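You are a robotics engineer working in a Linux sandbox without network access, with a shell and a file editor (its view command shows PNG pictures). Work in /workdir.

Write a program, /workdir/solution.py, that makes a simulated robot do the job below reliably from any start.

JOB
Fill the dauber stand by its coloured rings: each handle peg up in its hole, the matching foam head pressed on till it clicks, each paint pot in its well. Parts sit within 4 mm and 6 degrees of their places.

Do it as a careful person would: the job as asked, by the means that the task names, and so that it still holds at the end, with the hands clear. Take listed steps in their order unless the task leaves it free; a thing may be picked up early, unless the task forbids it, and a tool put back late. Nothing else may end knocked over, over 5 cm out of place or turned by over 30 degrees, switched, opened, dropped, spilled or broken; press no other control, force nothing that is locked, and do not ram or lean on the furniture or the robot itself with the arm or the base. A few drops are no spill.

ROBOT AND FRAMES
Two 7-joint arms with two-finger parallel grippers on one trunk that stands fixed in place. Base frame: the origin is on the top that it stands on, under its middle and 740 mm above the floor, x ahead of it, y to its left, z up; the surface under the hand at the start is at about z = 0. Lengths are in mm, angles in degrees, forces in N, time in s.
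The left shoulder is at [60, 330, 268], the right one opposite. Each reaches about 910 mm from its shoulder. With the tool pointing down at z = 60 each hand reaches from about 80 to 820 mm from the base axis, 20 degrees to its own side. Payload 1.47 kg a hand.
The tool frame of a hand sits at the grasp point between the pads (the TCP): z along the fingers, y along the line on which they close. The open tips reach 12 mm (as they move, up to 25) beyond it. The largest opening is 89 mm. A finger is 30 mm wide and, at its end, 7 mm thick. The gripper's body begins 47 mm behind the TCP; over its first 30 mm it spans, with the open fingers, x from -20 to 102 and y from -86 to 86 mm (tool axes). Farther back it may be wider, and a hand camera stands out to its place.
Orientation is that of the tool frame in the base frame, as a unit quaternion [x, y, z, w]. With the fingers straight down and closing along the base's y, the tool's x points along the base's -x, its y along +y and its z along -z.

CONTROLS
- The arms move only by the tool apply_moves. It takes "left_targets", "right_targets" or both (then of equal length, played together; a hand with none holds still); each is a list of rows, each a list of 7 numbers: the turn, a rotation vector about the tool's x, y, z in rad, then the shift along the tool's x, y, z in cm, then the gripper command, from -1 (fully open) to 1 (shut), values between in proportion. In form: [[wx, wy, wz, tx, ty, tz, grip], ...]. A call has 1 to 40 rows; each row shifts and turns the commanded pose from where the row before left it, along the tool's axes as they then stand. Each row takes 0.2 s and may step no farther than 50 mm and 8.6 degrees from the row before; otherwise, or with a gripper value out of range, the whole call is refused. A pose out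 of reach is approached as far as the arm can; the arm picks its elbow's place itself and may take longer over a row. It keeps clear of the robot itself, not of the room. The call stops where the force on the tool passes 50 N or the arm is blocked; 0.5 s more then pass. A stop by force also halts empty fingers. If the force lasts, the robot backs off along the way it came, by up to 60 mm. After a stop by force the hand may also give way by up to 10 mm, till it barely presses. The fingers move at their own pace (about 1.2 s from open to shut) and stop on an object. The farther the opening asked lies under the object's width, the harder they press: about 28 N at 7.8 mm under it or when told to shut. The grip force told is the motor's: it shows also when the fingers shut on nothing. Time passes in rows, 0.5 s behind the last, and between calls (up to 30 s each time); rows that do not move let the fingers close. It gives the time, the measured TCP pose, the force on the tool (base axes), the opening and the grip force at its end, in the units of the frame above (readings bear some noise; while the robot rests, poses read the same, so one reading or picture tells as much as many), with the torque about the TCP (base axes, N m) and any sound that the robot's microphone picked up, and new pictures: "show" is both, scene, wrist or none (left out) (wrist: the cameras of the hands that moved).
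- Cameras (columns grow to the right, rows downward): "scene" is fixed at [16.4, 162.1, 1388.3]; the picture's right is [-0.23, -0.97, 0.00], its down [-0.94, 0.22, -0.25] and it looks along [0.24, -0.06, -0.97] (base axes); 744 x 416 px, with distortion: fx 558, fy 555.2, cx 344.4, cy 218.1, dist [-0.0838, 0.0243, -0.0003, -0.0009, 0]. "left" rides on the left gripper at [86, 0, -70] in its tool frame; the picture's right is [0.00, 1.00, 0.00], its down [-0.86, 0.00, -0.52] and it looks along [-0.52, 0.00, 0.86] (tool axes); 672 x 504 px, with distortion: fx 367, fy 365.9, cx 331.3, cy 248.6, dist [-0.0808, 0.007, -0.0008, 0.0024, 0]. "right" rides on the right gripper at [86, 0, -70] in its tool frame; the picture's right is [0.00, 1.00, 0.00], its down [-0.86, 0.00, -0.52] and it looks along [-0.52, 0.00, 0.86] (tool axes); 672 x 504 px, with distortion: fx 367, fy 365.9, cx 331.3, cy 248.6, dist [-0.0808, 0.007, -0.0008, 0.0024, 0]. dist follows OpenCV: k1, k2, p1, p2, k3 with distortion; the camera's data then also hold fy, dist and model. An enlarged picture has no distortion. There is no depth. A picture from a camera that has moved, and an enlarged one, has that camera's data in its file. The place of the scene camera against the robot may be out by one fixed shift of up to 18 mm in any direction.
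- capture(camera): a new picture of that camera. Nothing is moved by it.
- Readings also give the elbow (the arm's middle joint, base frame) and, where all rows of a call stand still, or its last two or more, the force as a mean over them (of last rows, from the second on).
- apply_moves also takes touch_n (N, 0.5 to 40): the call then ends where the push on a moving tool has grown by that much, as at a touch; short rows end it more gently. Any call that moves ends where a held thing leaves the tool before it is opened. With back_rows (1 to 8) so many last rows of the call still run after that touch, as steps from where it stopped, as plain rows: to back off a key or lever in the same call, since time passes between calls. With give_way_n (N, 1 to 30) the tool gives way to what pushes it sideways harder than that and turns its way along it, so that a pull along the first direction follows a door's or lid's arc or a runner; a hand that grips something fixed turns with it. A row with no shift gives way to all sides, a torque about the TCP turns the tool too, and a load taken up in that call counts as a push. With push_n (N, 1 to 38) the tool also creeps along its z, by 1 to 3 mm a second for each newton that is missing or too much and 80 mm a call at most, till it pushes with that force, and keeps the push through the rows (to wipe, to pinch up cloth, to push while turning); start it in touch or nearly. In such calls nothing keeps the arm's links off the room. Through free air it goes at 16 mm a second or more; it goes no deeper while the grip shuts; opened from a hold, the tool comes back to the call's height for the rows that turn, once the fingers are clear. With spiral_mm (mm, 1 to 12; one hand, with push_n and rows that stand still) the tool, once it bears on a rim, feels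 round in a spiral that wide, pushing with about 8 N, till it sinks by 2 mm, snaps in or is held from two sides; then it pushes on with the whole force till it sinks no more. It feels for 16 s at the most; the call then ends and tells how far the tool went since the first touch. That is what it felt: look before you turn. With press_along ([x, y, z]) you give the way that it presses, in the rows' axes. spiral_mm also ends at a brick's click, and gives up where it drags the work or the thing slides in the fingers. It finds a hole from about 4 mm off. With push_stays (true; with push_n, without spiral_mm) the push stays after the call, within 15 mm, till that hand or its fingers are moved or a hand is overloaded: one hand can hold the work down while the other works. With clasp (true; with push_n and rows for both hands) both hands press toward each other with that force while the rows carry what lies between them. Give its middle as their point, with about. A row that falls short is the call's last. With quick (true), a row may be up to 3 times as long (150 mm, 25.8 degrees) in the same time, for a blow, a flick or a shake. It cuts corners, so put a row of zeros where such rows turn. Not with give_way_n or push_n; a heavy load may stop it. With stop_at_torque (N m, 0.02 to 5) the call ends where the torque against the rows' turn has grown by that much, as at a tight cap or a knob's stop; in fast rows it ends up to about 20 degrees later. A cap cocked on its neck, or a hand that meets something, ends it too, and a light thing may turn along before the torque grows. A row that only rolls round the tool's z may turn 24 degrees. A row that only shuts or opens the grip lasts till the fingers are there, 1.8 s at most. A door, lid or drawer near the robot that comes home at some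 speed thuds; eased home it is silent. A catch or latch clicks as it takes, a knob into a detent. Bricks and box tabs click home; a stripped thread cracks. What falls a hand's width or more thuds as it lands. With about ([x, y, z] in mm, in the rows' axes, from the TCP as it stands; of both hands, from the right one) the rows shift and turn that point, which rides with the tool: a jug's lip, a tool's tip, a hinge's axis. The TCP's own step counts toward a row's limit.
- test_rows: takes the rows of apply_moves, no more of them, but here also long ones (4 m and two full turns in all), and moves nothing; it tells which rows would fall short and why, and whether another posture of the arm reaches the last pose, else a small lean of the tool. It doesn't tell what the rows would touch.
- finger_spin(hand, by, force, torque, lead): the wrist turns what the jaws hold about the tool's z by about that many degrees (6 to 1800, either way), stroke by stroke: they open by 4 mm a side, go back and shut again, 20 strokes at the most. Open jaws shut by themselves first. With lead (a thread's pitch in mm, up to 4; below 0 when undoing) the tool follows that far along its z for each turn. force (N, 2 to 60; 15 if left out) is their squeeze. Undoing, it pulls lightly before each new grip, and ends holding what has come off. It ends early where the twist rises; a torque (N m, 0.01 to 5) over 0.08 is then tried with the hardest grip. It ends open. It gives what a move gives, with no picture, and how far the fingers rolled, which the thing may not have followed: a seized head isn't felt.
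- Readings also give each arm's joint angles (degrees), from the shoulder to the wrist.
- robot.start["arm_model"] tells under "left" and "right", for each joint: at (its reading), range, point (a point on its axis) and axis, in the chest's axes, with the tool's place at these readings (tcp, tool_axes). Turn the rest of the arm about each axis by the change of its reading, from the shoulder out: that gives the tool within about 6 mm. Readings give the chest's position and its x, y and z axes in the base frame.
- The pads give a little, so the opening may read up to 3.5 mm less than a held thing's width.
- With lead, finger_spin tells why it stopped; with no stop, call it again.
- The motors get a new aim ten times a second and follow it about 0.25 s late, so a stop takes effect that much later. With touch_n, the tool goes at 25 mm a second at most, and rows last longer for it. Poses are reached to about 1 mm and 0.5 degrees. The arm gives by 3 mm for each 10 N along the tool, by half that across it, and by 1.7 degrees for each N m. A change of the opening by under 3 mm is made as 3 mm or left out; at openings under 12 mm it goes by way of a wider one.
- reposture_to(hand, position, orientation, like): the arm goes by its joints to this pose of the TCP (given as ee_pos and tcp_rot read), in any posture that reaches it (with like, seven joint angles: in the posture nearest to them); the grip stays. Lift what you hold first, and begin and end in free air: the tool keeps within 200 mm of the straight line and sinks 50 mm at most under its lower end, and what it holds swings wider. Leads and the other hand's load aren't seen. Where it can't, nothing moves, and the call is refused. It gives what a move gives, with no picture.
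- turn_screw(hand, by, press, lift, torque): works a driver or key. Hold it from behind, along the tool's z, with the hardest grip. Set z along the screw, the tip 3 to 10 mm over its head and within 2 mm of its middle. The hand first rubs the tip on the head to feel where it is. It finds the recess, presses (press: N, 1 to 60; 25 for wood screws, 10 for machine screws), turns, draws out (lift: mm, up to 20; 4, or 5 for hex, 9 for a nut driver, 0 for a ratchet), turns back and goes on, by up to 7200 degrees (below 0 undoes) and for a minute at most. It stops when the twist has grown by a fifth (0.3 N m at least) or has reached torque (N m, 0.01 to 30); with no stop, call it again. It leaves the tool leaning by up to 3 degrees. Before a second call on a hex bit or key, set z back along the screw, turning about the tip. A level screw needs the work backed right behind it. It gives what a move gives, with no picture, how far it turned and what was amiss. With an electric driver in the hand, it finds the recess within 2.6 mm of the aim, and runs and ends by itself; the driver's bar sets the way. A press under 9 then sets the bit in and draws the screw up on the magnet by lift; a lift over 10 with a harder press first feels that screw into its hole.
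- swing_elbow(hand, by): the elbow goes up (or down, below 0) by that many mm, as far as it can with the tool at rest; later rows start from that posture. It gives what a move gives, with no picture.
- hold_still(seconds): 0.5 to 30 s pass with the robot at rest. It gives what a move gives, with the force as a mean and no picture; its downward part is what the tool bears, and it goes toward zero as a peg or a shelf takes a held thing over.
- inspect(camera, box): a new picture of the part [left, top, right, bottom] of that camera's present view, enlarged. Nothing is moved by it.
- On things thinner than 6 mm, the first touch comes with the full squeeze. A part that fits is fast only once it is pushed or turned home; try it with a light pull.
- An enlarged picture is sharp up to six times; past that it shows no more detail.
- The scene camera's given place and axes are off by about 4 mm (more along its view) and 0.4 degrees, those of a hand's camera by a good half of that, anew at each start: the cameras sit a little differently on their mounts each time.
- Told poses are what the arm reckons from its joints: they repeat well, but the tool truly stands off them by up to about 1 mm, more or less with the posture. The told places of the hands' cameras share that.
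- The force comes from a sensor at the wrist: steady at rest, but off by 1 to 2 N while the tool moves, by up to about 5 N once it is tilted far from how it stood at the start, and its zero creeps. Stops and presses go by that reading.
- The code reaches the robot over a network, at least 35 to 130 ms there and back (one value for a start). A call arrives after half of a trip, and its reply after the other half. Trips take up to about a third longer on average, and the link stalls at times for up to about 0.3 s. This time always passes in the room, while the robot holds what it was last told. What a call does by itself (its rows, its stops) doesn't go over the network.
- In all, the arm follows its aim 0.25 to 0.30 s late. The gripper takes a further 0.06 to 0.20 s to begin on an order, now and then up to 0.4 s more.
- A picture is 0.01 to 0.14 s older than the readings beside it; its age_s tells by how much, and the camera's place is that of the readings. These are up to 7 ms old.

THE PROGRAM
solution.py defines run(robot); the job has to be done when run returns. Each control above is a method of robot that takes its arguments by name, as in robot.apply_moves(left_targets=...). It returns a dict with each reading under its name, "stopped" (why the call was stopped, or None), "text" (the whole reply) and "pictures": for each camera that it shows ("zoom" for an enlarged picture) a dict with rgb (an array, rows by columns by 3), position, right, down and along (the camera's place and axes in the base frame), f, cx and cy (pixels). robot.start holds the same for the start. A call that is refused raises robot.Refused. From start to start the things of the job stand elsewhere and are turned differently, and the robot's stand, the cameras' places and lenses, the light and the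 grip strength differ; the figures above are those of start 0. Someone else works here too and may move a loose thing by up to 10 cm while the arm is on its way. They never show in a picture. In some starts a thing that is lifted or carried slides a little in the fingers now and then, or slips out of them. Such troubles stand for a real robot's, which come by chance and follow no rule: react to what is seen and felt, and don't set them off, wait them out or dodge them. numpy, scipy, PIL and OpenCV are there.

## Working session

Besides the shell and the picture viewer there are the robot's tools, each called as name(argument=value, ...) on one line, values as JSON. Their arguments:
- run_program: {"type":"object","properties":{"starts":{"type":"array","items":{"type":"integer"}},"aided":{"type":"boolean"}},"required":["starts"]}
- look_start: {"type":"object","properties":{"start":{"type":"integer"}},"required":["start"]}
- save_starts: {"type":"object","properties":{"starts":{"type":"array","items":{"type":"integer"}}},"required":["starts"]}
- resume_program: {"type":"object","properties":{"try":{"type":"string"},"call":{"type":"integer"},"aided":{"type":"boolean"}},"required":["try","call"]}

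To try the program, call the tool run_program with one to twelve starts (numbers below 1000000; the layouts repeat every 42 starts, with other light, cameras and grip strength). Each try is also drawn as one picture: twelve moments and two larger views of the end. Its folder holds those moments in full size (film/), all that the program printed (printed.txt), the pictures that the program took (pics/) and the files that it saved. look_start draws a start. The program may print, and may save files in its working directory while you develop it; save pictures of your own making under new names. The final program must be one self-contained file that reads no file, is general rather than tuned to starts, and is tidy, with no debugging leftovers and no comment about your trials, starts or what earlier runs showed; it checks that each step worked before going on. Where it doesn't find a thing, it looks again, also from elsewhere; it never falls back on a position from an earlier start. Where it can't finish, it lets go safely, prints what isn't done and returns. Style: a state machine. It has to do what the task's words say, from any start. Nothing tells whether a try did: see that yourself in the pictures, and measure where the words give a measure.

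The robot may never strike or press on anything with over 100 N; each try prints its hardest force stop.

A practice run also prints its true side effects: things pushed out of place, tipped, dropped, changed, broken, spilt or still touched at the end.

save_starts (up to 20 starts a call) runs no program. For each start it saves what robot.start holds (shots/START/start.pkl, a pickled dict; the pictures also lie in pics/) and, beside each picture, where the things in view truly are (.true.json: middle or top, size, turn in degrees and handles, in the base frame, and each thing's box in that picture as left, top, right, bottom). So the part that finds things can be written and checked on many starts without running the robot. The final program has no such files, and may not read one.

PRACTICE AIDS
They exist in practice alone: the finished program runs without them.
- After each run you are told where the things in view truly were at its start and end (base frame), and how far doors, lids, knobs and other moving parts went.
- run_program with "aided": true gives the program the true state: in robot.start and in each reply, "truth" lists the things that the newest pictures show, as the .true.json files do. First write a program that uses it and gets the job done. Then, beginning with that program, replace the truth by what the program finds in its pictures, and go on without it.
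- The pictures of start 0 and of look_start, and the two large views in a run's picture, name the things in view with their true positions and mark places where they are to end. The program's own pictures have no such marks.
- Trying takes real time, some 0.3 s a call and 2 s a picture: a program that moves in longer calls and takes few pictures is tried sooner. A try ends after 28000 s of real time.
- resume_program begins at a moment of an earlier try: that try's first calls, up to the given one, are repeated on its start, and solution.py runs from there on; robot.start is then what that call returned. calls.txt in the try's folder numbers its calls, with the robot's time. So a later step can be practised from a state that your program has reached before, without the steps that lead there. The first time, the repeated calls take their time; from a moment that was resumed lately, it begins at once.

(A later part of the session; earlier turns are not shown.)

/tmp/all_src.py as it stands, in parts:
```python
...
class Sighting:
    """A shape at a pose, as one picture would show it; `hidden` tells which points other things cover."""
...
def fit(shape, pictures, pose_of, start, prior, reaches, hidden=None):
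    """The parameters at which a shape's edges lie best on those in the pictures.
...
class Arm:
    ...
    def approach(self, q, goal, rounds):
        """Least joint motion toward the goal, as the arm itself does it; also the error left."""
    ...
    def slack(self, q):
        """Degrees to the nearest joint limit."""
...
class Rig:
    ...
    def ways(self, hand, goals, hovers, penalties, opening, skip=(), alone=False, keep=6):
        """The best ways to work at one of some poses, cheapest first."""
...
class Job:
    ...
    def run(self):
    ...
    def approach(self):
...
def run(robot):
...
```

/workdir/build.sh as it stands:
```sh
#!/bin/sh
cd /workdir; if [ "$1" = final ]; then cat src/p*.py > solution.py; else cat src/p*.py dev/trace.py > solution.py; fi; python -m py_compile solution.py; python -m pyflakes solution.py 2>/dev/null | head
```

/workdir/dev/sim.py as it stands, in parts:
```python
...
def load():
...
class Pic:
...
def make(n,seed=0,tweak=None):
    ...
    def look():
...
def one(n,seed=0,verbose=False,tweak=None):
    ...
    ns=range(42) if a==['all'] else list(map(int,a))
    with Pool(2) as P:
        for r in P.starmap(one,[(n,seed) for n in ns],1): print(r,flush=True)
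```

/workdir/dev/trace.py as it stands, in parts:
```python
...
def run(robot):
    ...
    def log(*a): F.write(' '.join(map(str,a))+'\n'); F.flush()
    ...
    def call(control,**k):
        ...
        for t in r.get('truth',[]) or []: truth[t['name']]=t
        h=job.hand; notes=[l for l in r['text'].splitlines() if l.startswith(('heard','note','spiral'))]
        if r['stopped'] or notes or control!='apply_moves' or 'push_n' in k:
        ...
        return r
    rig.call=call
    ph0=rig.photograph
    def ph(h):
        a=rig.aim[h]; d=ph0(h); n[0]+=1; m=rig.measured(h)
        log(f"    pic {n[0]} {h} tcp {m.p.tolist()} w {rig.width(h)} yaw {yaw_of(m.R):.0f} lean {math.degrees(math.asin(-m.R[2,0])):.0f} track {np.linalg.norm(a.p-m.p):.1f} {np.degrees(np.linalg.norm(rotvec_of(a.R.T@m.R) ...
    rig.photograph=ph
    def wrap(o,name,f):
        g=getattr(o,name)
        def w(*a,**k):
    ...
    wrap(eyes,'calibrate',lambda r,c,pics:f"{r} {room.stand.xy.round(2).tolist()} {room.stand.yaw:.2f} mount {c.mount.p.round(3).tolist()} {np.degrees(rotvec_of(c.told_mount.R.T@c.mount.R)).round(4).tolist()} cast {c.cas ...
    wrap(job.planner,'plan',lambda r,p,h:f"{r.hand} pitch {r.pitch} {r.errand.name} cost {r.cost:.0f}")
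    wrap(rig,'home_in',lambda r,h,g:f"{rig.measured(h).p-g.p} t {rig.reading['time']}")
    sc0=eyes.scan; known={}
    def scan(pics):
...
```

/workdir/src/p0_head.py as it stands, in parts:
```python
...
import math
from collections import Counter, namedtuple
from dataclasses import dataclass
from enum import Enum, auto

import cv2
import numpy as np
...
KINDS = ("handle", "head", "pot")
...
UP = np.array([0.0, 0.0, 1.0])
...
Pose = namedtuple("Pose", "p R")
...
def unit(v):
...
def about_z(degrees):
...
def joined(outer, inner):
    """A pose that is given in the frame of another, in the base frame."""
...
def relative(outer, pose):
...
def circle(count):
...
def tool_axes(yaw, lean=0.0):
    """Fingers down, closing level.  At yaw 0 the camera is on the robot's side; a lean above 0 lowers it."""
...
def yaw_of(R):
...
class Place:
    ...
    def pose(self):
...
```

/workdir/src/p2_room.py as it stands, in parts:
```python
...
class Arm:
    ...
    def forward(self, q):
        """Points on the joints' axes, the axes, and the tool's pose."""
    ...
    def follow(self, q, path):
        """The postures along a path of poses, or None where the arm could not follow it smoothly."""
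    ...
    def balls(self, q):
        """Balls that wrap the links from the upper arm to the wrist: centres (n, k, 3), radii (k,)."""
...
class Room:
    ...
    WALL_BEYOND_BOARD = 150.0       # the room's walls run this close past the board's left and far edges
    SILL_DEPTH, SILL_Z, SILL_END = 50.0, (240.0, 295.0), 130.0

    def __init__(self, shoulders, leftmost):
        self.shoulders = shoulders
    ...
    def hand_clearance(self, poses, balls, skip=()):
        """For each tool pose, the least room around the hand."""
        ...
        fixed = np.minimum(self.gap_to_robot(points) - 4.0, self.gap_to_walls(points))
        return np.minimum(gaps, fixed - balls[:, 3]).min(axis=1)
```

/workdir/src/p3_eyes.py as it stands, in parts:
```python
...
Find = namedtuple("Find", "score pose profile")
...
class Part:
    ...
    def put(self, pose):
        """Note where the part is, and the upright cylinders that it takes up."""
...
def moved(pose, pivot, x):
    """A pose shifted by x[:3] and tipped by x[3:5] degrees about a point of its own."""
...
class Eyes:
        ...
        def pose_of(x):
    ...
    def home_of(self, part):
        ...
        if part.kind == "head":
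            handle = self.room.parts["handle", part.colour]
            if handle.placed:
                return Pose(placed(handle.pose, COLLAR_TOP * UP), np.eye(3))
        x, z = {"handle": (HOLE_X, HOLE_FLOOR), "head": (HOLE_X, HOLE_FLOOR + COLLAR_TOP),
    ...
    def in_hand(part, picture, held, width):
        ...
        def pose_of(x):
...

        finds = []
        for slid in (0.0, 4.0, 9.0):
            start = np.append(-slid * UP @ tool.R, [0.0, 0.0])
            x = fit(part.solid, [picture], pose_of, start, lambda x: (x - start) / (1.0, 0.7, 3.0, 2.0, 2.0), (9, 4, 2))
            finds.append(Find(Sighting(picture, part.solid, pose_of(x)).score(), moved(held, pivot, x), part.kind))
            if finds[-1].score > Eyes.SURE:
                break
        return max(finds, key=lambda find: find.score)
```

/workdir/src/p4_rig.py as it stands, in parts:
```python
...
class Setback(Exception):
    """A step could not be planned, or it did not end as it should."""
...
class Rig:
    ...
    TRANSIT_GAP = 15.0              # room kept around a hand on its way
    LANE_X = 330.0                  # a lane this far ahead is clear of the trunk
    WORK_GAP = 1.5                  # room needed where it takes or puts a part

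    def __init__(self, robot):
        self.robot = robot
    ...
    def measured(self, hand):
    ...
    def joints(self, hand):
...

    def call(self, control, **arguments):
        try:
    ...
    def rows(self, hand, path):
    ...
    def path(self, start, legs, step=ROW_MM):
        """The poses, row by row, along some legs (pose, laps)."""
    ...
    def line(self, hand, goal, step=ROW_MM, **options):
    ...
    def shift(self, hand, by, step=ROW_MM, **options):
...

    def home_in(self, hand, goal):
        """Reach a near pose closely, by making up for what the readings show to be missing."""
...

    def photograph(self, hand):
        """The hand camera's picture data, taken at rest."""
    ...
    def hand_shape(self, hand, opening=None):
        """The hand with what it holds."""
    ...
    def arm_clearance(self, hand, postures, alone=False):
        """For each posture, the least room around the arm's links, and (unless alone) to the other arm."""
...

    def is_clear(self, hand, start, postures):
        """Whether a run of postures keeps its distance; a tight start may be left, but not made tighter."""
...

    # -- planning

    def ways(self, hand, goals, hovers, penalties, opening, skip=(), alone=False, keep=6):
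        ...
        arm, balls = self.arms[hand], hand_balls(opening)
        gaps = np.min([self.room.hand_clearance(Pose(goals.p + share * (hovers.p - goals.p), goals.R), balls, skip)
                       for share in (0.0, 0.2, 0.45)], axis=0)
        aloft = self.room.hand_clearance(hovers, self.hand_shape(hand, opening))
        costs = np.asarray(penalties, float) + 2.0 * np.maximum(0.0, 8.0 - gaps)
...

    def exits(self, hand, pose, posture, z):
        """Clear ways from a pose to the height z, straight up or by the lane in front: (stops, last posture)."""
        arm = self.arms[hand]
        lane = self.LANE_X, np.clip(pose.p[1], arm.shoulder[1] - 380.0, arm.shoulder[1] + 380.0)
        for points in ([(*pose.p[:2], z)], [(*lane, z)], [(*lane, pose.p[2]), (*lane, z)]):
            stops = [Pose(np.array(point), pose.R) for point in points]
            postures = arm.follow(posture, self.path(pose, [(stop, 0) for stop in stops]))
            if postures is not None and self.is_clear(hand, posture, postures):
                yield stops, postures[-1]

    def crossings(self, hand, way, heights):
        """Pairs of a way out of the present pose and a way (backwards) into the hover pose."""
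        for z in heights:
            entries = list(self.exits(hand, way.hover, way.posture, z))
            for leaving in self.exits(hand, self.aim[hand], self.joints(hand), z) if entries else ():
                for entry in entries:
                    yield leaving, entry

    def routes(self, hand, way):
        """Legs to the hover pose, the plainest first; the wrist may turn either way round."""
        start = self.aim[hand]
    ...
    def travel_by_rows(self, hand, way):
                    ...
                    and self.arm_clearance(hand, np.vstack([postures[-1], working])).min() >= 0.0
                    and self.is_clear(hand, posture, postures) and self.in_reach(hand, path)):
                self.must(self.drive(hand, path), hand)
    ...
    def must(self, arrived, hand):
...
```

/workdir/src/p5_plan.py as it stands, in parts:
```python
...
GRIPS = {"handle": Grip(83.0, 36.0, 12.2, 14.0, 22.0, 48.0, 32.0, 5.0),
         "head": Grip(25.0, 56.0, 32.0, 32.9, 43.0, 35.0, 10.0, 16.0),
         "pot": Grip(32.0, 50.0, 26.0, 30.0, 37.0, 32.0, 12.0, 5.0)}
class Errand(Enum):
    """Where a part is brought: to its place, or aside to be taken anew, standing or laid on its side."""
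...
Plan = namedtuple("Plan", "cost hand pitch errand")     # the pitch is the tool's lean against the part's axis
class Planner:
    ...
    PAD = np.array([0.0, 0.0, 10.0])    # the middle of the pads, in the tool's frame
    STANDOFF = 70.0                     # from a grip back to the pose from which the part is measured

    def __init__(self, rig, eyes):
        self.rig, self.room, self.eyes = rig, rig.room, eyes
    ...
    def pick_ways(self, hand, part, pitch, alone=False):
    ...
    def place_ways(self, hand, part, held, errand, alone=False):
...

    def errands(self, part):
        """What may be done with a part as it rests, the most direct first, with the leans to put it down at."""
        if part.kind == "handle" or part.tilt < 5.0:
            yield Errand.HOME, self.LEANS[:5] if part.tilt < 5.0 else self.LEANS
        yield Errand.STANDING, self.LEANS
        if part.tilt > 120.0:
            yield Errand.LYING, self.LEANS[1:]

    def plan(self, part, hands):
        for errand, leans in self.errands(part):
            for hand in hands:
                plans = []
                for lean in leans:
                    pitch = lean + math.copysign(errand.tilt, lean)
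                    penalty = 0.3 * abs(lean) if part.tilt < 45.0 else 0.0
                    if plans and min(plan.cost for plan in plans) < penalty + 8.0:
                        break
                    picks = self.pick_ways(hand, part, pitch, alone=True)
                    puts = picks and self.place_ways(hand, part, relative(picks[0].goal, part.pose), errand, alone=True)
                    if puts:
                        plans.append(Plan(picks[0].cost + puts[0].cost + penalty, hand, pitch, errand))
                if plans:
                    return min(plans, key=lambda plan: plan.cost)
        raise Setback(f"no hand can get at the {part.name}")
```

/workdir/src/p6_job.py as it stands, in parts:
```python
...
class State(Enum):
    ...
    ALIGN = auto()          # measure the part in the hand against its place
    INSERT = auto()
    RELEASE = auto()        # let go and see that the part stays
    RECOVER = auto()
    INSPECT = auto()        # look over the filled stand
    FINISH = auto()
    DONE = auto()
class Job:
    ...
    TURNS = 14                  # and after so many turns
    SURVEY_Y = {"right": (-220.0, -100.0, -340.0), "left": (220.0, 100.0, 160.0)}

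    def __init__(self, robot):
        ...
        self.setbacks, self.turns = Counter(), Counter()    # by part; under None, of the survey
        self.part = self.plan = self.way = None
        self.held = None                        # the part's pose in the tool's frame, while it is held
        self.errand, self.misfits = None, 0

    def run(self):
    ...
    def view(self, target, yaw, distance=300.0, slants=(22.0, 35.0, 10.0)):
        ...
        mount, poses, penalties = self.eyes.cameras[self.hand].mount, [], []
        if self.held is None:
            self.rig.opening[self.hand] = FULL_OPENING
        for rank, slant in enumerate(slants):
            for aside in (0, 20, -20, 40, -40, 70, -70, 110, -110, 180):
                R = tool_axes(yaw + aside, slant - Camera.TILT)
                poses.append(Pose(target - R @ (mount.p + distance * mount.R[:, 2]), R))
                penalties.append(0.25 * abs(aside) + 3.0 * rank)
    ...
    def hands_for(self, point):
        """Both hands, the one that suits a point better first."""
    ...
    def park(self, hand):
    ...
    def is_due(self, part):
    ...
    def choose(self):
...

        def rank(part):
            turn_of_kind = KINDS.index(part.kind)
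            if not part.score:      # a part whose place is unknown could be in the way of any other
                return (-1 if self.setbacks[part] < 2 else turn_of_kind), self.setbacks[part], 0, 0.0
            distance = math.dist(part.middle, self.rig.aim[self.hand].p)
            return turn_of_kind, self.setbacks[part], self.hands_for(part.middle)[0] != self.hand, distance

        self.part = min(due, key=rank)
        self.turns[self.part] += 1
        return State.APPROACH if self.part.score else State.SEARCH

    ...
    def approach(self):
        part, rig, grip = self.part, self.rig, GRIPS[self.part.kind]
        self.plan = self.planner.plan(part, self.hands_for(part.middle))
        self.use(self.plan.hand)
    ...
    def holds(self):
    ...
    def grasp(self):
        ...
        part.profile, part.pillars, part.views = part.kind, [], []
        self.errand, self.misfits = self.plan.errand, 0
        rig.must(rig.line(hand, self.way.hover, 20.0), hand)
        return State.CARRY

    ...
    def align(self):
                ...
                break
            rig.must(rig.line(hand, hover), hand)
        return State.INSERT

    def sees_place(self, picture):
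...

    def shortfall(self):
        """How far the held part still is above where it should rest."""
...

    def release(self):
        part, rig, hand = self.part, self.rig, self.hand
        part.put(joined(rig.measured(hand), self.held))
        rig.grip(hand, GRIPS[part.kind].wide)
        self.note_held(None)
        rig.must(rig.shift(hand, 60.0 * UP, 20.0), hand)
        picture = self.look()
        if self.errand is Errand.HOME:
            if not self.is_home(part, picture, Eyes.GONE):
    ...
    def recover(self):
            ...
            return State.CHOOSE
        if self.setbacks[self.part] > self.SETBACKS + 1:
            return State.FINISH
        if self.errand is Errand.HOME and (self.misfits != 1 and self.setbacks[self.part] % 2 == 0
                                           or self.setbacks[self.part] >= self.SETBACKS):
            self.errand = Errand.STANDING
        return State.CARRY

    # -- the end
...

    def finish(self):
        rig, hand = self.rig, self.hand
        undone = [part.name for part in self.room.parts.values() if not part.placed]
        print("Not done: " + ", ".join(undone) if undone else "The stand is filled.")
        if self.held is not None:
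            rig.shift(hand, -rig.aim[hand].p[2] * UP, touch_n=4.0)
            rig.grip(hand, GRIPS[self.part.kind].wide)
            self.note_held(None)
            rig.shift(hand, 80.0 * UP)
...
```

```bash
cd /workdir && cp -r src src_old2 && python - <<'E'
import re
def sub(f,a,b):
    s=open(f).read(); assert s.count(a)==1,(f,a,s.count(a)); open(f,'w').write(s.replace(a,b))
def cut(f,a,b,new):
    s=open(f).read(); i=s.index(a); j=s.index(b,i) if b else len(s); open(f,'w').write(s[:i]+new+s[j:])

# room: the robot's own guard
sub('src/p2_room.py','''        return np.minimum(gaps, fixed - balls[:, 3]).min(axis=1)
''','''        flanks = poses.p[:, None, :2] + np.array([[-55.0], [55.0]]) * poses.R[:, None, :2, 1]
        guarded = [np.linalg.norm(flanks - shoulder[:2], axis=2) - self.GUARD for shoulder in self.shoulders.values()]
        return np.hstack([gaps, fixed - balls[:, 3], *guarded]).min(axis=1)
''')
sub('src/p2_room.py','''(240.0, 295.0), 130.0
''','''(240.0, 295.0), 130.0
    GUARD = 98.0                    # the robot itself keeps a hand's flanks this far from a pedestal's axis
''')

# eyes: in hand
cut('src/p3_eyes.py','        finds = []\n        for slid in',None,'''        finds = []
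        for slid in (0.0, 4.0, 9.0, 14.0, -5.0):
            start = np.append(-slid * held.R[:, 2], [0.0, 0.0])
            x = fit(part.solid, [picture], pose_of, start,
                    lambda x: np.append((x - start)[:3] @ held.R / (0.35, 0.5, 3.0), x[3:]), (9, 4, 2))
            score = Sighting(picture, part.solid, pose_of(x)).score() - 0.003 * abs(slid)
            finds.append(Find(score, moved(held, pivot, x), part.kind))
        return max(finds, key=lambda find: find.score)
''')

f='src/p4_rig.py'
cut(f,'    def home_in','    def photograph','''    def sink_to(self, hand, goal):
        """Come down to a pose closely, in stages that each make up for half of what the last one missed."""
        for height in (12.0, 6.0, 0.0):
            stage = goal.p + height * UP
            self.must(self.line(hand, Pose(stage, goal.R), 8.0), hand)
            self.aim[hand] = Pose((stage + self.measured(hand).p) / 2, goal.R)

''')
cut(f,'    def is_clear','    # -- planning','''    def is_clear(self, hand, start, postures, tight_ends=()):
        """Whether a run of postures keeps its distance; less room will do near those ends (0, -1) that are tight."""
        postures = np.vstack([start, postures])
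        postures = np.insert(postures, np.arange(1, len(postures)), (postures[1:] + postures[:-1]) / 2, axis=0)
        tool = self.arms[hand].forward(postures)[2]
        around_hand, wanted = self.room.hand_clearance(tool, self.hand_shape(hand)), self.TRANSIT_GAP
        for end in tight_ends:
            away = (np.linalg.norm((tool.p - tool.p[end])[:, :2], axis=1)
                    + 60.0 * np.linalg.norm(tool.R - tool.R[end], axis=(1, 2)))
            wanted = np.minimum(wanted, min(around_hand[end], 5.0) - 1.5 + 0.12 * away)
        around_arm = self.arm_clearance(hand, postures)
        return np.all(around_hand >= wanted) and around_arm.min() >= min(0.0, around_arm[0] - 1.5)

''')
sub(f,'''        gaps = np.min([self.room.hand_clearance(Pose(goals.p + share * (hovers.p - goals.p), goals.R), balls, skip)
                       for share in (0.0, 0.2, 0.45)], axis=0)
''','''        gaps = np.min([self.room.hand_clearance(Pose(goals.p + back * unit(hovers.p - goals.p), goals.R), balls, skip)
                       for back in np.linspace(0.0, self.WITHDRAWAL, 4)], axis=0)
''')
sub(f,'''    LANE_X = 330.0                  # a lane this far ahead is clear of the trunk
''','''    LANES_X = (330.0, 440.0)        # lanes this far ahead are clear of the trunk
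''')
sub(f,'''takes or puts a part
''','''takes or puts a part
    WITHDRAWAL = 54.0               # and on this much of the way back from there
''')
cut(f,'    def exits','    def routes','''    def exits(self, hand, pose, posture, z):
        """Clear ways from a pose to the height z, straight up or to a lane in front: (stops, last posture)."""
        arm, (x, y, low), upright = self.arms[hand], pose.p, tool_axes(yaw_of(pose.R))
        lane_y = np.clip(y, arm.shoulder[1] - 380.0, arm.shoulder[1] + 380.0)
        near, far = (Pose(np.array([lane_x, lane_y, z]), upright) for lane_x in self.LANES_X)
        above, lifted = np.array([x, y, z]), Pose(np.array([x, y, min(z, low + 80.0)]), pose.R)
        for stops in ([Pose(above, pose.R)], [Pose(above, upright)], [lifted, near], [lifted, far], [near],
                      [Pose(np.append(near.p[:2], low), pose.R), near]):
            postures = arm.follow(posture, self.path(pose, [(stop, 0) for stop in stops]))
            if postures is not None and self.is_clear(hand, posture, postures, (0,)):
                yield stops, postures[-1]

    def crossings(self, hand, way, heights):
        """Pairs of a way out of the present pose and a way (backwards) into the hover pose."""
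        for z in heights:
            entries = list(islice(self.exits(hand, way.hover, way.posture, z), 3))
            if entries:
                yield from product(islice(self.exits(hand, self.aim[hand], self.joints(hand), z), 3), entries)

''')
sub(f,'self.is_clear(hand, posture, postures) and self.in_reach','self.is_clear(hand, posture, postures, (0, -1)) and self.in_reach')
sub('src/p0_head.py','from enum import Enum, auto\n','from enum import Enum, auto\nfrom itertools import islice, product\n')
sub('src/p0_head.py','from collections import Counter, namedtuple','from collections import Counter, defaultdict, namedtuple')

f='src/p5_plan.py'
cut(f,'    def errands',None,'''    def errands(self, part):
        """What may be done with a part as it rests, the most direct first, with the leans to put it down at."""
        if part.kind == "handle" or part.tilt < 5.0:
            yield Errand.HOME, self.LEANS[:5] if part.tilt < 5.0 else self.LEANS
        yield Errand.STANDING, self.LEANS
        if part.tilt > 45.0 and part.kind != "handle":
            yield Errand.LYING, self.LEANS

    def plan(self, part, hands, failures):
        """The cheapest plan for the most direct errand; each failure of a hand and pitch adds to its cost."""
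        for errand, leans in self.errands(part):
            best = Plan(self.TOO_COSTLY, None, None, errand)
            for (rank, hand), lean in product(enumerate(hands), leans):
                pitch = lean + math.copysign(errand.tilt, lean)
                penalty = 12.0 * rank + 30.0 * failures[hand, pitch]
                if part.tilt < 45.0:        # a raised camera sees little of what is under the part
                    penalty += 0.3 * lean if lean > 0 else -0.6 * lean
                picks = penalty + 8.0 < best.cost and self.pick_ways(hand, part, pitch, alone=True)
                if picks and penalty + picks[0].cost < best.cost:
                    puts = self.place_ways(hand, part, relative(picks[0].goal, part.pose), errand, alone=True)
                    if puts and penalty + picks[0].cost + puts[0].cost < best.cost:
                        best = Plan(penalty + picks[0].cost + puts[0].cost, hand, pitch, errand)
            if best.hand:
                return best
        failures.clear()
        raise Setback(f"no hand can get at the {part.name}")
''')
sub(f,'''from which the part is measured
''','''from which the part is measured
    TOO_COSTLY = 110.0
''')

f='src/p6_job.py'
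sub(f,'''        self.part = self.plan = self.way = None
''','''        self.failures = defaultdict(Counter)                # by part: the hands and pitches that failed to take it
        self.part = self.plan = self.way = None
''')
sub(f,'''        handle = self.room.parts["handle", part.colour]
        return part.kind != "head" or handle.placed or self.is_due(handle)
''','''        return part.kind != "head" or self.room.parts["handle", part.colour].placed
''')
cut(f,'        def rank(part):','        self.turns[self.part] += 1','''        def rank(part):
            setbacks = self.setbacks[part]
            turn_of_kind = KINDS.index(part.kind) + len(KINDS) * (setbacks >= self.SETBACKS // 2)
            if not part.score:      # a part whose place is unknown could be in the way of any other
                return (-1 if setbacks < 2 else turn_of_kind), setbacks, 0, 0.0
            distance = math.dist(part.middle, self.rig.aim[self.hand].p)
            return turn_of_kind, setbacks, self.hands_for(part.middle)[0] != self.hand, distance

        self.part, self.plan = min(due, key=rank), None
''')
sub(f,'self.planner.plan(part, self.hands_for(part.middle))','self.planner.plan(part, self.hands_for(part.middle), self.failures[part])')
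sub(f,'''        self.errand, self.misfits = self.plan.errand, 0
''','''        self.errand, self.misfits = self.plan.errand, 0
        self.failures[part].clear()
''')
cut(f,'    def shortfall','    def release','''    def lower(self, aside, push):
        """Lower the held part till it bears, and tell how far it then is above where it should rest."""
        rig, goal = self.rig, self.way.goal
        rig.line(self.hand, Pose(goal.p + aside - self.OVERSHOOT * UP, goal.R), 3.0, touch_n=push)
        self.part.clicked |= any("snap" in sound or "click" in sound for sound in rig.heard)
        return rig.measured(self.hand).p[2] - goal.p[2]

    def insert(self):
        """Lower the part till it is home; where it meets a rim, lift it and try a little to each side."""
        part, rig, hand, goal, grip = self.part, self.rig, self.hand, self.way.goal, GRIPS[self.part.kind]
        if self.errand is not Errand.HOME and part.kind != "handle":
            return self.set_down()
        rig.heard.clear()
        part.clicked = False
        for aside in (1.0 + 0.5 * self.misfits) * self.FEELERS @ about_z(yaw_of(goal.R)).T:
            rig.sink_to(hand, Pose(goal.p + aside + (grip.depth + 4.0) * UP, goal.R))
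            short = self.lower(aside, grip.push)
            entered = short < min(grip.depth / 2, 7.0)
            if part.kind == "head" and entered and not part.clicked:
                short = self.lower(aside, 1.8 * grip.push)
            if not self.holds() or abs(short) > grip.depth + 6.0 or short < 3.0 - self.OVERSHOOT:
                break
            if part.clicked if part.kind == "head" else entered:
                return State.RELEASE
        self.misfits += 1
        rig.line(hand, self.way.hover, 15.0)
        raise Setback(f"the {part.name} did not go home; it stopped {short:.0f} mm above its place")

    def set_down(self):
        short = self.lower(np.zeros(3), 4.0)
        if short > 12.0:
            self.rig.line(self.hand, self.way.hover, 15.0)
            raise Setback(f"something is under the {self.part.name}")
        return State.RELEASE

''')
sub(f,'''    SURVEY_Y =''','''    OVERSHOOT = 16.0            # how far past its place a part is lowered, should it not bear before
    FEELERS = np.vstack([np.zeros(3), 1.15 * circle(6), [[2.4, 0.0, 0.0], [-2.4, 0.0, 0.0]]])
    SURVEY_Y =''')
sub(f,'''        part.put(joined(rig.measured(hand), self.held))
        rig.grip(hand, GRIPS[part.kind].wide)
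        self.note_held(None)
        rig.must(rig.shift(hand, 60.0 * UP, 20.0), hand)
        picture = self.look()
''','''        self.let_go()
        picture = self.look()
''')
sub(f,'''    def release(self):
        part, rig, hand = self.part, self.rig, self.hand
''','''    def let_go(self):
        rig, hand = self.rig, self.hand
        self.part.put(joined(rig.measured(hand), self.held))
        rig.grip(hand, GRIPS[self.part.kind].wide)
        self.note_held(None)
        rig.must(rig.shift(hand, Rig.WITHDRAWAL * UP, 20.0), hand)

    def release(self):
        part, self.plan = self.part, None
''')
sub(f,'''        if self.held is None:
            return State.CHOOSE
        if not self.holds():
            below''','''        if self.held is None:
            if self.plan is not None:
                self.failures[self.part][self.plan.hand, self.plan.pitch] += 1
            return State.CHOOSE
        if not self.holds():
            below''')
sub(f,'''        if self.setbacks[self.part] > self.SETBACKS + 1:
            return State.FINISH
        if self.errand is Errand.HOME and (self.misfits != 1 and self.setbacks[self.part] % 2 == 0
                                           or self.setbacks[self.part] >= self.SETBACKS):
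            self.errand = Errand.STANDING
        return State.CARRY
''','''        self.retries += 1
        if self.retries > 5:
            return State.GIVE_UP
        if self.errand is Errand.HOME and self.retries > 2:
            self.errand = Errand.STANDING
        return State.CARRY

    def give_up(self):
        """Put the held part down right where the hand is."""
        rig, hand = self.rig, self.hand
        try:
            rig.shift(hand, -rig.aim[hand].p[2] * UP, touch_n=4.0)
        finally:
            self.let_go()
        return State.CHOOSE
''')
sub(f,'''        self.errand, self.misfits = None, 0
''','''        self.errand = None
        self.retries = self.misfits = 0         # since the part was gripped: all setbacks, and those at its place
''')
sub(f,'self.errand, self.misfits = self.plan.errand, 0','self.errand, self.retries, self.misfits = self.plan.errand, 0, 0')
sub(f,'''    RECOVER = auto()
''','''    RECOVER = auto()
    GIVE_UP = auto()        # put down a part that can be brought nowhere
''')
cut(f,'    def finish','def run','''    def finish(self):
        undone = [part.name for part in self.room.parts.values() if not part.placed]
        print("Not done: " + ", ".join(undone) if undone else "The stand is filled.")
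        self.park(self.hand)
        return State.DONE


''')
sub('dev/trace.py',"lambda r,p,h:f\"{r.hand} pitch","lambda r,p,h,fl:f\"{r.hand} pitch")
sub('dev/trace.py',"wrap(rig,'home_in'","wrap(rig,'sink_to'")
sub('dev/trace.py',"""    rig.call=call
""","""    rig.call=call
    tr0=robot.test_rows
    def in_reach(hand,path):
        t=tr0(**{hand+'_targets':rig.rows(hand,path)[:40]})['text']
        if 'every row' not in t: log('    test_rows',path.p[-1],t[:400])
        return 'every row is in reach' in t
    rig.in_reach=in_reach
""")
sub('dev/trace.py',"if l.startswith(('heard','note','spiral'))]","if l.startswith(('heard','note','spiral')) or 'out of reach' in l]")
E
./build.sh; export OMP_NUM_THREADS=1 OPENBLAS_NUM_THREADS=1; time python dev/sim.py all 2>&1 | cut -c1-220
```

```text
Still running in the background as job /tmp/bash_jobs.1000/f6c8e8e2ef41 (pid 4136).
```

```bash
cat /tmp/bash_jobs.1000/f6c8e8e2ef41/stdout | sed -e 's/ha://g' -e 's/he://g' -e 's/po://g'; tail -5 /tmp/bash_jobs.1000/f6c8e8e2ef41/stderr
```

```text
   (no truth for red head )
   (no truth for white head )
   (no truth for white head )
multiprocessing.pool.RemoteTraceback: 
"""
Traceback (most recent call last):
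  File "/workdir/dev/sim.py", line 73, in one
    f,job=make(n,seed,tweak); out=[]; M.print=lambda *a:(out.append(f'[{job.part.name if job.part else ""}] '+' '.join(a)),verbose and print('  >>',*a))
          ~~~~^^^^^^^^^^^^^^
  File "/workdir/dev/sim.py", line 52, in make
    st=th['dauber stand']
       ~~^^^^^^^^^^^^^^^^
KeyError: 'dauber stand'
"""

The above exception was the direct cause of the following exception:

Traceback (most recent call last):
  File "/workdir/dev/sim.py", line 87, in <module>
    for r in P.starmap(one,[(n,seed) for n in ns],1): print(r,flush=True)
             ~~~~~~~~~^^^^^^^^^^^^^^^^^^^^^^^^^^^^^^
KeyError: 'dauber stand'

real	10m42.956s
user	20m35.243s
sys	0m15.031s
```

```bash
cd /workdir && python - <<'E'
import json,numpy as np
for n in range(42):
    th={}
    for m in (n,n+42):
      for c in ['scene','left','right']:
        try:
          for t in json.load(open(f'shots/{m}/pics/000_{c}.true.json'))['things']: th.setdefault(t['name'],t)
        except FileNotFoundError: pass
    print(n,len(th),th.get('dauber stand',{}).get('centre'),th.get('dauber stand',{}).get('yaw'),th.get('white dauber handle',{}).get('centre'),th.get('pink dauber handle',{}).get('centre'),end=' | ' if n%2==0 else '\n')
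E
```

```text
0 16 [318.0, 80.0, 29.0] -90.0 [337.0, 298.0, 57.0] [255.0, 298.0, 57.0] | 1 16 [318.0, 180.0, 29.0] -90.0 [337.0, 398.0, 57.0] [255.0, 398.0, 57.0]
2 16 [318.0, -20.0, 29.0] -90.0 [337.0, 198.0, 57.0] [255.0, 198.0, 57.0] | 3 16 [318.0, 80.0, 29.0] -90.0 [337.0, 298.0, 57.0] [255.0, 298.0, 57.0]
4 16 [318.0, -20.0, 29.0] -90.0 [337.0, 198.0, 57.0] [255.0, 198.0, 57.0] | 5 16 [318.0, 180.0, 29.0] -90.0 [337.0, 398.0, 57.0] [255.0, 398.0, 57.0]
6 16 [318.0, -20.0, 29.0] -90.0 [337.0, 198.0, 57.0] [255.0, 198.0, 57.0] | 7 16 [318.0, -20.0, 29.0] -90.0 [337.0, 198.0, 57.0] [255.0, 198.0, 57.0]
8 17 [268.0, 30.0, 29.0] -90.0 [287.0, 248.0, 57.0] [205.0, 248.0, 57.0] | 9 17 [318.0, 80.0, 29.0] -90.0 [337.0, 298.0, 57.0] [255.0, 298.0, 57.0]
10 16 [318.0, -20.0, 29.0] -90.0 [337.0, 198.0, 57.0] [255.0, 198.0, 57.0] | 11 16 [268.0, -70.0, 29.0] -90.0 [287.0, 148.0, 57.0] [205.0, 148.0, 57.0]
12 16 [318.0, -20.0, 29.0] -90.0 [337.0, 198.0, 57.0] [255.0, 198.0, 57.0] | 13 16 [318.0, -70.0, 29.0] -90.0 [337.0, 148.0, 57.0] [255.0, 148.0, 57.0]
14 16 [318.0, 180.0, 29.0] -90.0 [337.0, 398.0, 57.0] [255.0, 398.0, 57.0] | 15 17 [318.0, 180.0, 29.0] -90.0 [337.0, 398.0, 57.0] [255.0, 398.0, 57.0]
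16 17 [268.0, -70.0, 29.0] -90.0 [287.0, 148.0, 57.0] [205.0, 148.0, 57.0] | 17 16 [318.0, -120.0, 29.0] -90.0 [337.0, 98.0, 57.0] [255.0, 98.0, 57.0]
18 16 [318.0, 80.0, 29.0] -90.0 [337.0, 298.0, 57.0] [255.0, 298.0, 57.0] | 19 16 [318.0, -20.0, 29.0] -90.0 [337.0, 198.0, 57.0] [255.0, 198.0, 57.0]
20 16 [318.0, -20.0, 29.0] -90.0 [337.0, 198.0, 57.0] [255.0, 198.0, 57.0] | 21 16 [318.0, -20.0, 29.0] -90.0 [337.0, 198.0, 57.0] [255.0, 198.0, 57.0]
22 16 [318.0, -20.0, 29.0] -90.0 [337.0, 198.0, 57.0] [255.0, 198.0, 57.0] | 23 16 [318.0, -20.0, 29.0] -90.0 [337.0, 198.0, 57.0] [255.0, 198.0, 57.0]
24 16 [318.0, 180.0, 29.0] -90.0 [337.0, 398.0, 57.0] [255.0, 398.0, 57.0] | 25 16 [268.0, -70.0, 29.0] -90.0 [287.0, 148.0, 57.0] [205.0, 148.0, 57.0]
26 16 [318.0, -20.0, 29.0] -90.0 [337.0, 198.0, 57.0] [255.0, 198.0, 57.0] | 27 16 [318.0, -120.0, 29.0] -90.0 [337.0, 98.0, 57.0] [255.0, 98.0, 57.0]
28 16 [318.0, -20.0, 29.0] -90.0 [337.0, 198.0, 57.0] [255.0, 198.0, 57.0] | 29 16 None None [287.0, 198.0, 57.0] [205.0, 198.0, 57.0]
30 16 [318.0, -70.0, 29.0] -90.0 [337.0, 148.0, 57.0] [255.0, 148.0, 57.0] | 31 16 None None [287.0, 248.0, 57.0] [205.0, 248.0, 57.0]
32 16 [318.0, -20.0, 29.0] -90.0 [337.0, 198.0, 57.0] [255.0, 198.0, 57.0] | 33 16 [318.0, -120.0, 29.0] -90.0 [337.0, 98.0, 57.0] [255.0, 98.0, 57.0]
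34 16 [318.0, -20.0, 29.0] -90.0 [337.0, 198.0, 57.0] [255.0, 198.0, 57.0] | 35 16 [318.0, -20.0, 29.0] -90.0 [337.0, 198.0, 57.0] [255.0, 198.0, 57.0]
36 16 [318.0, -70.0, 29.0] -90.0 [337.0, 148.0, 57.0] [255.0, 148.0, 57.0] | 37 16 None None [337.0, 98.0, 57.0] [255.0, 98.0, 57.0]
38 16 [318.0, -20.0, 29.0] -90.0 [337.0, 198.0, 57.0] [255.0, 198.0, 57.0] | 39 16 [318.0, -20.0, 29.0] -90.0 [337.0, 198.0, 57.0] [255.0, 198.0, 57.0]
40 16 [318.0, -70.0, 29.0] -90.0 [337.0, 148.0, 57.0] [255.0, 148.0, 57.0] | 41 16 [318.0, -20.0, 29.0] -90.0 [337.0, 198.0, 57.0] [255.0, 198.0, 57.0]
```

```bash
cd /workdir && cat > dev/ed.py <<'E'
def sub(f,a,b):
    f=f if '/' in f else __import__('glob').glob(f'/workdir/src/{f}*.py')[0]
    s=open(f).read(); assert s.count(a)==1,(f,a,s.count(a)); open(f,'w').write(s.replace(a,b))
def cut(f,a,b,new):
    f=f if '/' in f else __import__('glob').glob(f'/workdir/src/{f}*.py')[0]
    s=open(f).read(); i=s.index(a); j=s.index(b,i) if b else len(s); open(f,'w').write(s[:i]+new+s[j:])
E
PYTHONPATH=dev python - <<'E'
from ed import *
sub('dev/sim.py',"st=th['dauber stand']","st=th.get('dauber stand') or {'centre':np.array(th['white dauber handle']['centre'])-[19,218,0],'yaw':-90}")
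cut('dev/sim.py',"    with Pool(2)",None,"""    def safe(n):
        try: return one(n,seed)
        except Exception:
            import traceback; return f'{n} '+traceback.format_exc()
    with Pool(2) as P:
        for r in P.imap(safe,ns): print(r.replace('ha:','').replace('he:','').replace('po:',''),flush=True)
""")
cut('p6','    def lower','    def set_down','''    def lower(self, aside, push):
        """Lower the held part till it bears, and tell how far it then is above where it should rest."""
        goal = self.way.goal
        self.rig.line(self.hand, Pose(goal.p + aside - self.OVERSHOOT * UP, goal.R), 3.0, touch_n=push)
        return self.rig.measured(self.hand).p[2] - goal.p[2]

    def insert(self):
        """Lower the part till it is home; where it meets a rim, lift it and try a little to each side."""
        part, rig, hand, goal, grip = self.part, self.rig, self.hand, self.way.goal, GRIPS[self.part.kind]
        rig.heard.clear()
        for aside in (1.0 + 0.5 * self.misfits) * self.FEELERS @ about_z(yaw_of(goal.R)).T:
            rig.sink_to(hand, Pose(goal.p + aside + (grip.depth + 4.0) * UP, goal.R))
            short = self.lower(aside, grip.push)
            bears = 3.0 - self.OVERSHOOT < short < grip.depth + 8.0
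            is_in = bears and short < min(grip.depth / 2, 7.0)
            if part.kind == "head":
                if is_in and not rig.heard_click():
                    self.lower(aside, 1.8 * grip.push)
                is_in = part.clicked = rig.heard_click()
            if is_in:
                return State.RELEASE
            if not (bears and self.holds()):
                break
        self.misfits += 1
        rig.line(hand, self.way.hover, 15.0)
        raise Setback(f"the {part.name} did not go home; it stopped {short:.0f} mm above its place")

''')
sub('p6','''            rig.must(rig.line(hand, hover), hand)
        return State.INSERT
''','''            rig.must(rig.line(hand, hover), hand)
        return State.INSERT if self.errand is Errand.HOME or part.kind == "handle" else State.SET_DOWN
''')
sub('p6','''    INSERT = auto()
''','''    INSERT = auto()
    SET_DOWN = auto()       # on a free spot, to take the part anew
''')
sub('p4','''    def call(self''','''    def heard_click(self):
        return any("snap" in sound or "click" in sound for sound in self.heard)

    def call(self''')
E
./build.sh; export OMP_NUM_THREADS=1 OPENBLAS_NUM_THREADS=1; (python dev/sim.py 8 11 16 25 29 31 $(seq 0 7) 9 10 12 13 14 15 $(seq 17 24) 26 27 28 30 $(seq 32 41) > /tmp/sim.out 2>&1 &) ; sleep 240; cat /tmp/sim.out | cut -c1-200
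```

```text
8 t 378 rep 3 cpu 20 l24 l0 l12 l24 l24 r0 r12 r24 r12 r24 r24 r24 r24 l24 l24 r24 r24
      1x [pink pot] approach: no way for the right hand
      1x [red pot] approach: no way for the right hand
11 t 427 rep 6 cpu 34 l12 l0 l0 l24 l24 r12 r24 l24 r12 r24 r24 r24 r24 l24 l24 r24 l24 r24
      6x [purple pot] carry: no way for the right hand
      1x [purple pot] approach: no way for the left hand
      3x [purple pot] carry: no way for the left hand
      1x [] Not done: purple pot
16 t 412 rep 8 cpu 28 l12 l0 l0 l24 l24 r12 l24 r24 r12 r24 r24 r24 r24 l24 l24
25 t 569 rep 6 cpu 40 l12 l12S l12S l12S l12S l12S l12S l12S l12S l12S l12S l12S l12S l12S l12S l0 l24 l24 r12 r24 r12 r24 r24 r24 l24 l24 r24
      1x [] Not done: white handle
29 t 416 rep 4 cpu 31 l12 l0 l12 l24 l24 r12 r24 r12 r24 r24 r24 r24 r24 l24 l24 l24 l24
      9x [pink pot] carry: no way for the left hand
      1x [] Not done: pink pot
31 t 405 rep 1 cpu 20 l24 l12 l12 l24 l24 r0 r24 r12 r24 r24 r24 r24 r24 l24 l24 r24 l24
      3x [purple pot] carry: no way for the right hand
      1x [purple pot] approach: no way for the left hand
0 t 376 rep 2 cpu 19 l12 l0 l0 l12 l12 r0 r0 r0 r24 r24 r24 r24 r24 r24 l24
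1 t 603 rep 3 cpu 33 l12 l0 l0 l0 l0 l12 l0 l24 r0 r24 r24 r24 r-62S r24 l24 l0S l0S l0S l0S l0S l0S l0S l0S l0S l0S l0S l0S l0S l0S l24 l24
      9x [pink pot] carry: no way for the left hand
      1x [] inspect: no way for the left hand
      1x [] Not done: pink pot, red pot
2 t 410 rep 4 cpu 32 l12 l0 l0 l12 l12 r0 r24 r0 r24 r12 r24 r24 r24 l24 l24 l24 l24
      9x [pink pot] carry: no way for the left hand
      1x [] Not done: pink pot
3 t 8 rep 0 cpu 1 
      5x [] survey: no way for the left hand
      1x [] Not done: white handle, pink handle, purple handle, red handle, green handle, white head, pink head, purple head, red head, green head, white pot, pink pot, purple pot, red pot, green pot
      1x [] finish: no way for the left hand
4 t 404 rep 5 cpu 32 l12 l0 l0 l12 l12 r0 r12 r0 r24 r12 r24 r24 r24 l24 l24 l24 l24
      9x [red pot] carry: no way for the left hand
      1x [] Not done: red pot
5 t 450 rep 3 cpu 48 l12 l0 l0 l0 l0 l0 l12 r0 r0 l12 l24 l24 r24 r24 r24 r24 l24 r24 r24 r24 l0S r24 r0S r24 l24 l24
      9x [pink pot] carry: no way for the left hand
      3x [purple pot] approach: no way for the left hand
      1x [green pot] approach: no way for the left hand
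      3x [white pot] approach: no way for the left hand
      1x [] Not done: pink pot
6 t 447 rep 5 cpu 41 l12 l0 l0 l12 l12 r0 r12 r0 r24 r45S r24 r24 r24 r24 l24 l-55S l24 l24 l24
      9x [pink pot] carry: no way for the left hand
      1x [] Not done: pink pot
7 t 391 rep 6 cpu 26 l12 l0 l0 l12 l12 r0 r0 r24 r24 r24 r24 r24 l24 l0 r24
      8x [red head] approach: no hand can get at the red head
      3x [purple pot] carry: no way for the right hand
      1x [] Not done: red head
9 t 400 rep 5 cpu 25 l12 l0 l0 l12 l12 l0 l24 r0 r0 l24 r24 r24 r24 r24 l24
```

```bash
cd /workdir && pkill -f sim.py; cat > dev/d1.py <<'E'
from sim import *
import sim
np.set_printoptions(precision=0,suppress=True,linewidth=200)
f,job=make(int(sys.argv[1])); rig=job.rig; room=job.room
t0=rig.travel
def why(h,q,path,ends=(0,)):
    arm=rig.arms[h]; P=arm.follow(q,path)
    if P is None:
        for k,(p,R) in enumerate(zip(*path)):
            q2,e=arm.approach(q[None],Pose(p,R),2); q2=q2[0]
            if e[0]>.03 or arm.slack(q2)<2 or np.abs(q2-q).max()>.6: return f'follow@{k}/{len(path.p)} e{e[0]:.2f} {np.degrees(q2)}'
            q=q2
    P=np.vstack([q,P]); ok=rig.is_clear(h,q,P[1:],ends)
    return f"{'OK' if ok else 'blocked'} hand {room.hand_clearance(arm.forward(P)[2],rig.hand_shape(h))} arm {rig.arm_clearance(h,P)}"
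def travel(h,ways):
    try: return t0(h,ways)
    except Setback:
        print(job.part and job.part.name,h,len(ways),'q',np.degrees(rig.joints(h)),rig.aim[h].p,'yaw',round(yaw_of(rig.aim[h].R)))
        a=rig.aim[h]; print('  up',why(h,rig.joints(h),rig.path(a,[(Pose(np.append(a.p[:2],max(a.p[2]+1,290)),a.R),0)])))
        for w in ways[:3]:
            print(' way',round(w.cost),w.goal.p,round(yaw_of(w.goal.R)),np.degrees(w.posture))
            print('   ',[(z,len(list(rig.exits(h,w.hover,w.posture,z))),len(list(rig.exits(h,rig.aim[h],rig.joints(h),z)))) for z in (150,200,230,290,360)])
            a=w.hover
            print('    direct',why(h,rig.joints(h),rig.path(rig.aim[h],[(a,0)]),(0,-1)))
            for R in (a.R,tool_axes(yaw_of(a.R))): print('    up',why(h,w.posture,rig.path(a,[(Pose(np.append(a.p[:2],230),R),0)])))
        sys.exit()
rig.travel=travel; job.run()
E
export OMP_NUM_THREADS=1; cd dev; (python d1.py 3; python d1.py 2; python d1.py 8 ) > /tmp/a.out & (python d1.py 11; python d1.py 29) >/tmp/b.out; wait; cat /tmp/a.out /tmp/b.out
```

```text
None left 0 q [-55. -33.  47. 132.  24.  74. 160.] [427. 320. 260.] yaw 0
  up OK hand [-27. -28.] arm [5. 5.]
pink pot left 3 q [ -6.   8.  40. 131. -38.  51. -60.] [465. 154. 115.] yaw 60
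  up OK hand [ 15.  38.  76. 107.  88.] arm [ 86. 107. 108. 108. 108.]
 way 16 [288. 107.  56.] 15 [ 66. -18. -13. 163. -50.  35. -71.]
    [(150, 1, 2), (200, 0, 2), (230, 0, 3), (290, 0, 1), (360, 0, 2)]
    direct blocked hand [ 15. -25. -19.  -7. -15.  -8.   6.] arm [86. 81. 77. 73. 68. 56. 35.]
    up blocked hand [ 6. 10. 10. 17. 43.] arm [49. 49. 22.  4. -8.]
    up follow@0/4 e0.06 [ 68. -25. -16. 161. -36.  42. -85.]
 way 16 [288. 108.  56.] 0 [ 83. -24. -36. 166. -65.  35. -77.]
    [(150, 0, 2), (200, 0, 2), (230, 0, 3), (290, 0, 1), (360, 0, 2)]
    direct blocked hand [ 15. -18. -27.  -1.  -7. -13. -15.  -8.   6.] arm [86. 82. 79. 76. 73. 69. 49. 30. 12.]
    up blocked hand [ 6. 10. 10. 17. 43.] arm [ 36.  -2. -31. -48. -58.]
    up follow@0/4 e0.08 [ 85. -33. -37. 163. -51.  44. -92.]
 way 28 [288. 109.  56.] -15 [ 74. -26. -35. 169. -70.  26. -93.]
    [(150, 0, 2), (200, 0, 2), (230, 0, 3), (290, 0, 1), (360, 0, 2)]
    direct blocked hand [ 15. -13. -26.  -8.  -2.  -7. -15. -16. -10.  -7.   6.] arm [86. 83. 80. 78. 75. 73. 61. 42. 24.  8. -6.]
    up follow@0/4 e0.05 [  76.  -36.  -32.  169.  -60.   36. -102.]
    up follow@0/4 e0.16 [  78.  -35.  -34.  166.  -49.   38. -111.]
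pink pot right 6 q [ 35. -16.  36. 155. -24.  39. -76.] [238. -33. 110.] yaw -15
  up follow@0/4 e0.05 [ 38. -23.  33. 152. -16.  46. -84.]
 way 2 [ 330. -560.  320.] -135 [-11. -27. -23. 125. -10.  80. -75.]
    [(150, 6, 0), (200, 6, 0), (230, 6, 0), (290, 6, 0), (360, 6, 0)]
    direct blocked hand [ 13.   1.  -2.  -7.  -5.  20.  55.  55.  50.  49.  52.  58.  68.  82.  99. 119. 134. 146. 158.] arm [ 81.  77.  69.  64.  62.  64.  68.  72.  80.  90. 101. 103. 106. 109. 113. 117. 121. 125. 129.]
    up OK hand [158. 113. 110.] arm [129. 130. 131.]
    up OK hand [158. 113. 110.] arm [129. 130. 131.]
 way 2 [ 330. -560.  320.] 180 [-11. -27. -23. 125. -10.  80. -30.]
    [(150, 6, 0), (200, 6, 0), (230, 6, 0), (290, 6, 0), (360, 6, 0)]
    direct blocked hand [ 13.   4.  -8.   2. -10.  -6.  16.  46.  70.  65.  61.  60.  61.  65.  70.  78.  89. 102. 111. 120. 130. 139. 149. 158.] arm [ 81.  82.  78.  74.  73.  72.  74.  76.  80.  85.  92.  99. 106. 108. 109. 111. 113. 115. 118. 121. 123. 126. 128. 131.]
    up OK hand [158. 113. 110.] arm [129. 130. 131.]
    up OK hand [158. 113. 110.] arm [129. 130. 131.]
 way 2 [ 330. -560.  320.] -90 [ -11.  -27.  -23.  125.  -11.   80. -120.]
    [(150, 6, 0), (200, 6, 0), (230, 6, 0), (290, 6, 0), (360, 6, 0)]
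    direct follow@0/13 e0.04 [ 37. -25.  30. 159. -15.  42. -83.]
    up OK hand [158. 113. 110.] arm [129. 130. 131.]
    up OK hand [158. 113. 110.] arm [129. 130. 131.]
purple pot right 3 q [ -4.   9.  44. 129. -27.  64. -34.] [ 405. -141.  115.] yaw -90
  up OK hand [32. 50. 69. 90. 88.] arm [ 86. 130. 140. 140. 140.]
 way 14 [238. -70.  56.] 0 [ 74. -19. -11. 165. -51.  33. -74.]
    [(150, 1, 2), (200, 0, 2), (230, 0, 2), (290, 0, 2), (360, 0, 3)]
    direct blocked hand [ 32.  15.  -0. -27. -26. -26. -16. -21. -15.  -8.  -5.   6.] arm [86. 83. 81. 79. 76. 74. 71. 69. 64. 50. 37. 25.]
    up follow@0/4 e0.03 [ 77. -27. -11. 164. -44.  41. -81.]
    up follow@0/4 e0.07 [ 77. -27. -15. 163. -36.  41. -89.]
 way 15 [238. -69.  56.] -15 [ 53. -16.  15. 161. -35.  36. -69.]
    [(150, 1, 2), (200, 0, 2), (230, 0, 2), (290, 0, 2), (360, 0, 3)]
    direct blocked hand [ 32.  14.  -2. -28. -27. -17. -12. -20.  -9.  -6.   6.] arm [86. 83. 80. 78. 75. 73. 70. 67. 65. 61. 50.]
    up follow@0/4 e0.03 [ 55. -23.  13. 160. -28.  43. -76.]
    up follow@0/4 e0.06 [ 56. -23.   9. 160. -22.  42. -84.]
 way 20 [238. -71.  56.] 15 [ 92. -26. -35. 167. -67.  34. -80.]
    [(150, 1, 2), (200, 0, 2), (230, 0, 2), (290, 0, 2), (360, 0, 3)]
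    direct blocked hand [ 32.  17.   4. -20. -28. -27. -29. -22. -23. -18. -10.  -8.  -4.   6.] arm [86. 84. 82. 80. 78. 76. 74. 71. 67. 52. 38. 25. 13.  3.]
    up follow@0/4 e0.03 [ 93. -35. -33. 167. -59.  43. -88.]
    up follow@0/4 e0.10 [ 94. -35. -36. 164. -51.  43. -96.]
pink pot left 2 q [ 13.  10.  33. 127. -35.  57. -52.] [421.  80. 115.] yaw 60
  up OK hand [ 20.  41.  78. 106.  88.] arm [ 86. 109. 107. 106. 106.]
 way 18 [238. 107.  56.] 15 [ 92. -26. -30. 166. -54.  47. -59.]
    [(150, 0, 3), (200, 0, 3), (230, 0, 4), (290, 0, 4), (360, 0, 5)]
    direct blocked hand [ 20. -20. -12. -30. -22.  -8.   6.] arm [86. 81. 77. 73. 68. 45. 17.]
    up blocked hand [ 6. 10. 10. 17. 43.] arm [ 35.   3. -22. -38. -46.]
    up follow@0/4 e0.04 [ 92. -35. -31. 164. -46.  54. -70.]
 way 24 [238. 108.  56.] 0 [ 84. -30. -27. 171. -60.  40. -72.]
    [(150, 0, 3), (200, 0, 3), (230, 0, 4), (290, 0, 4), (360, 0, 5)]
    direct blocked hand [ 20. -13. -20. -17. -27. -22. -20.  -8.   6.] arm [86. 82. 79. 76. 73. 66. 40. 16. -7.]
    up follow@0/4 e0.03 [ 86. -39. -25. 169. -52.  49. -79.]
    up follow@0/4 e0.08 [ 86. -39. -29. 168. -47.  49. -86.]
```

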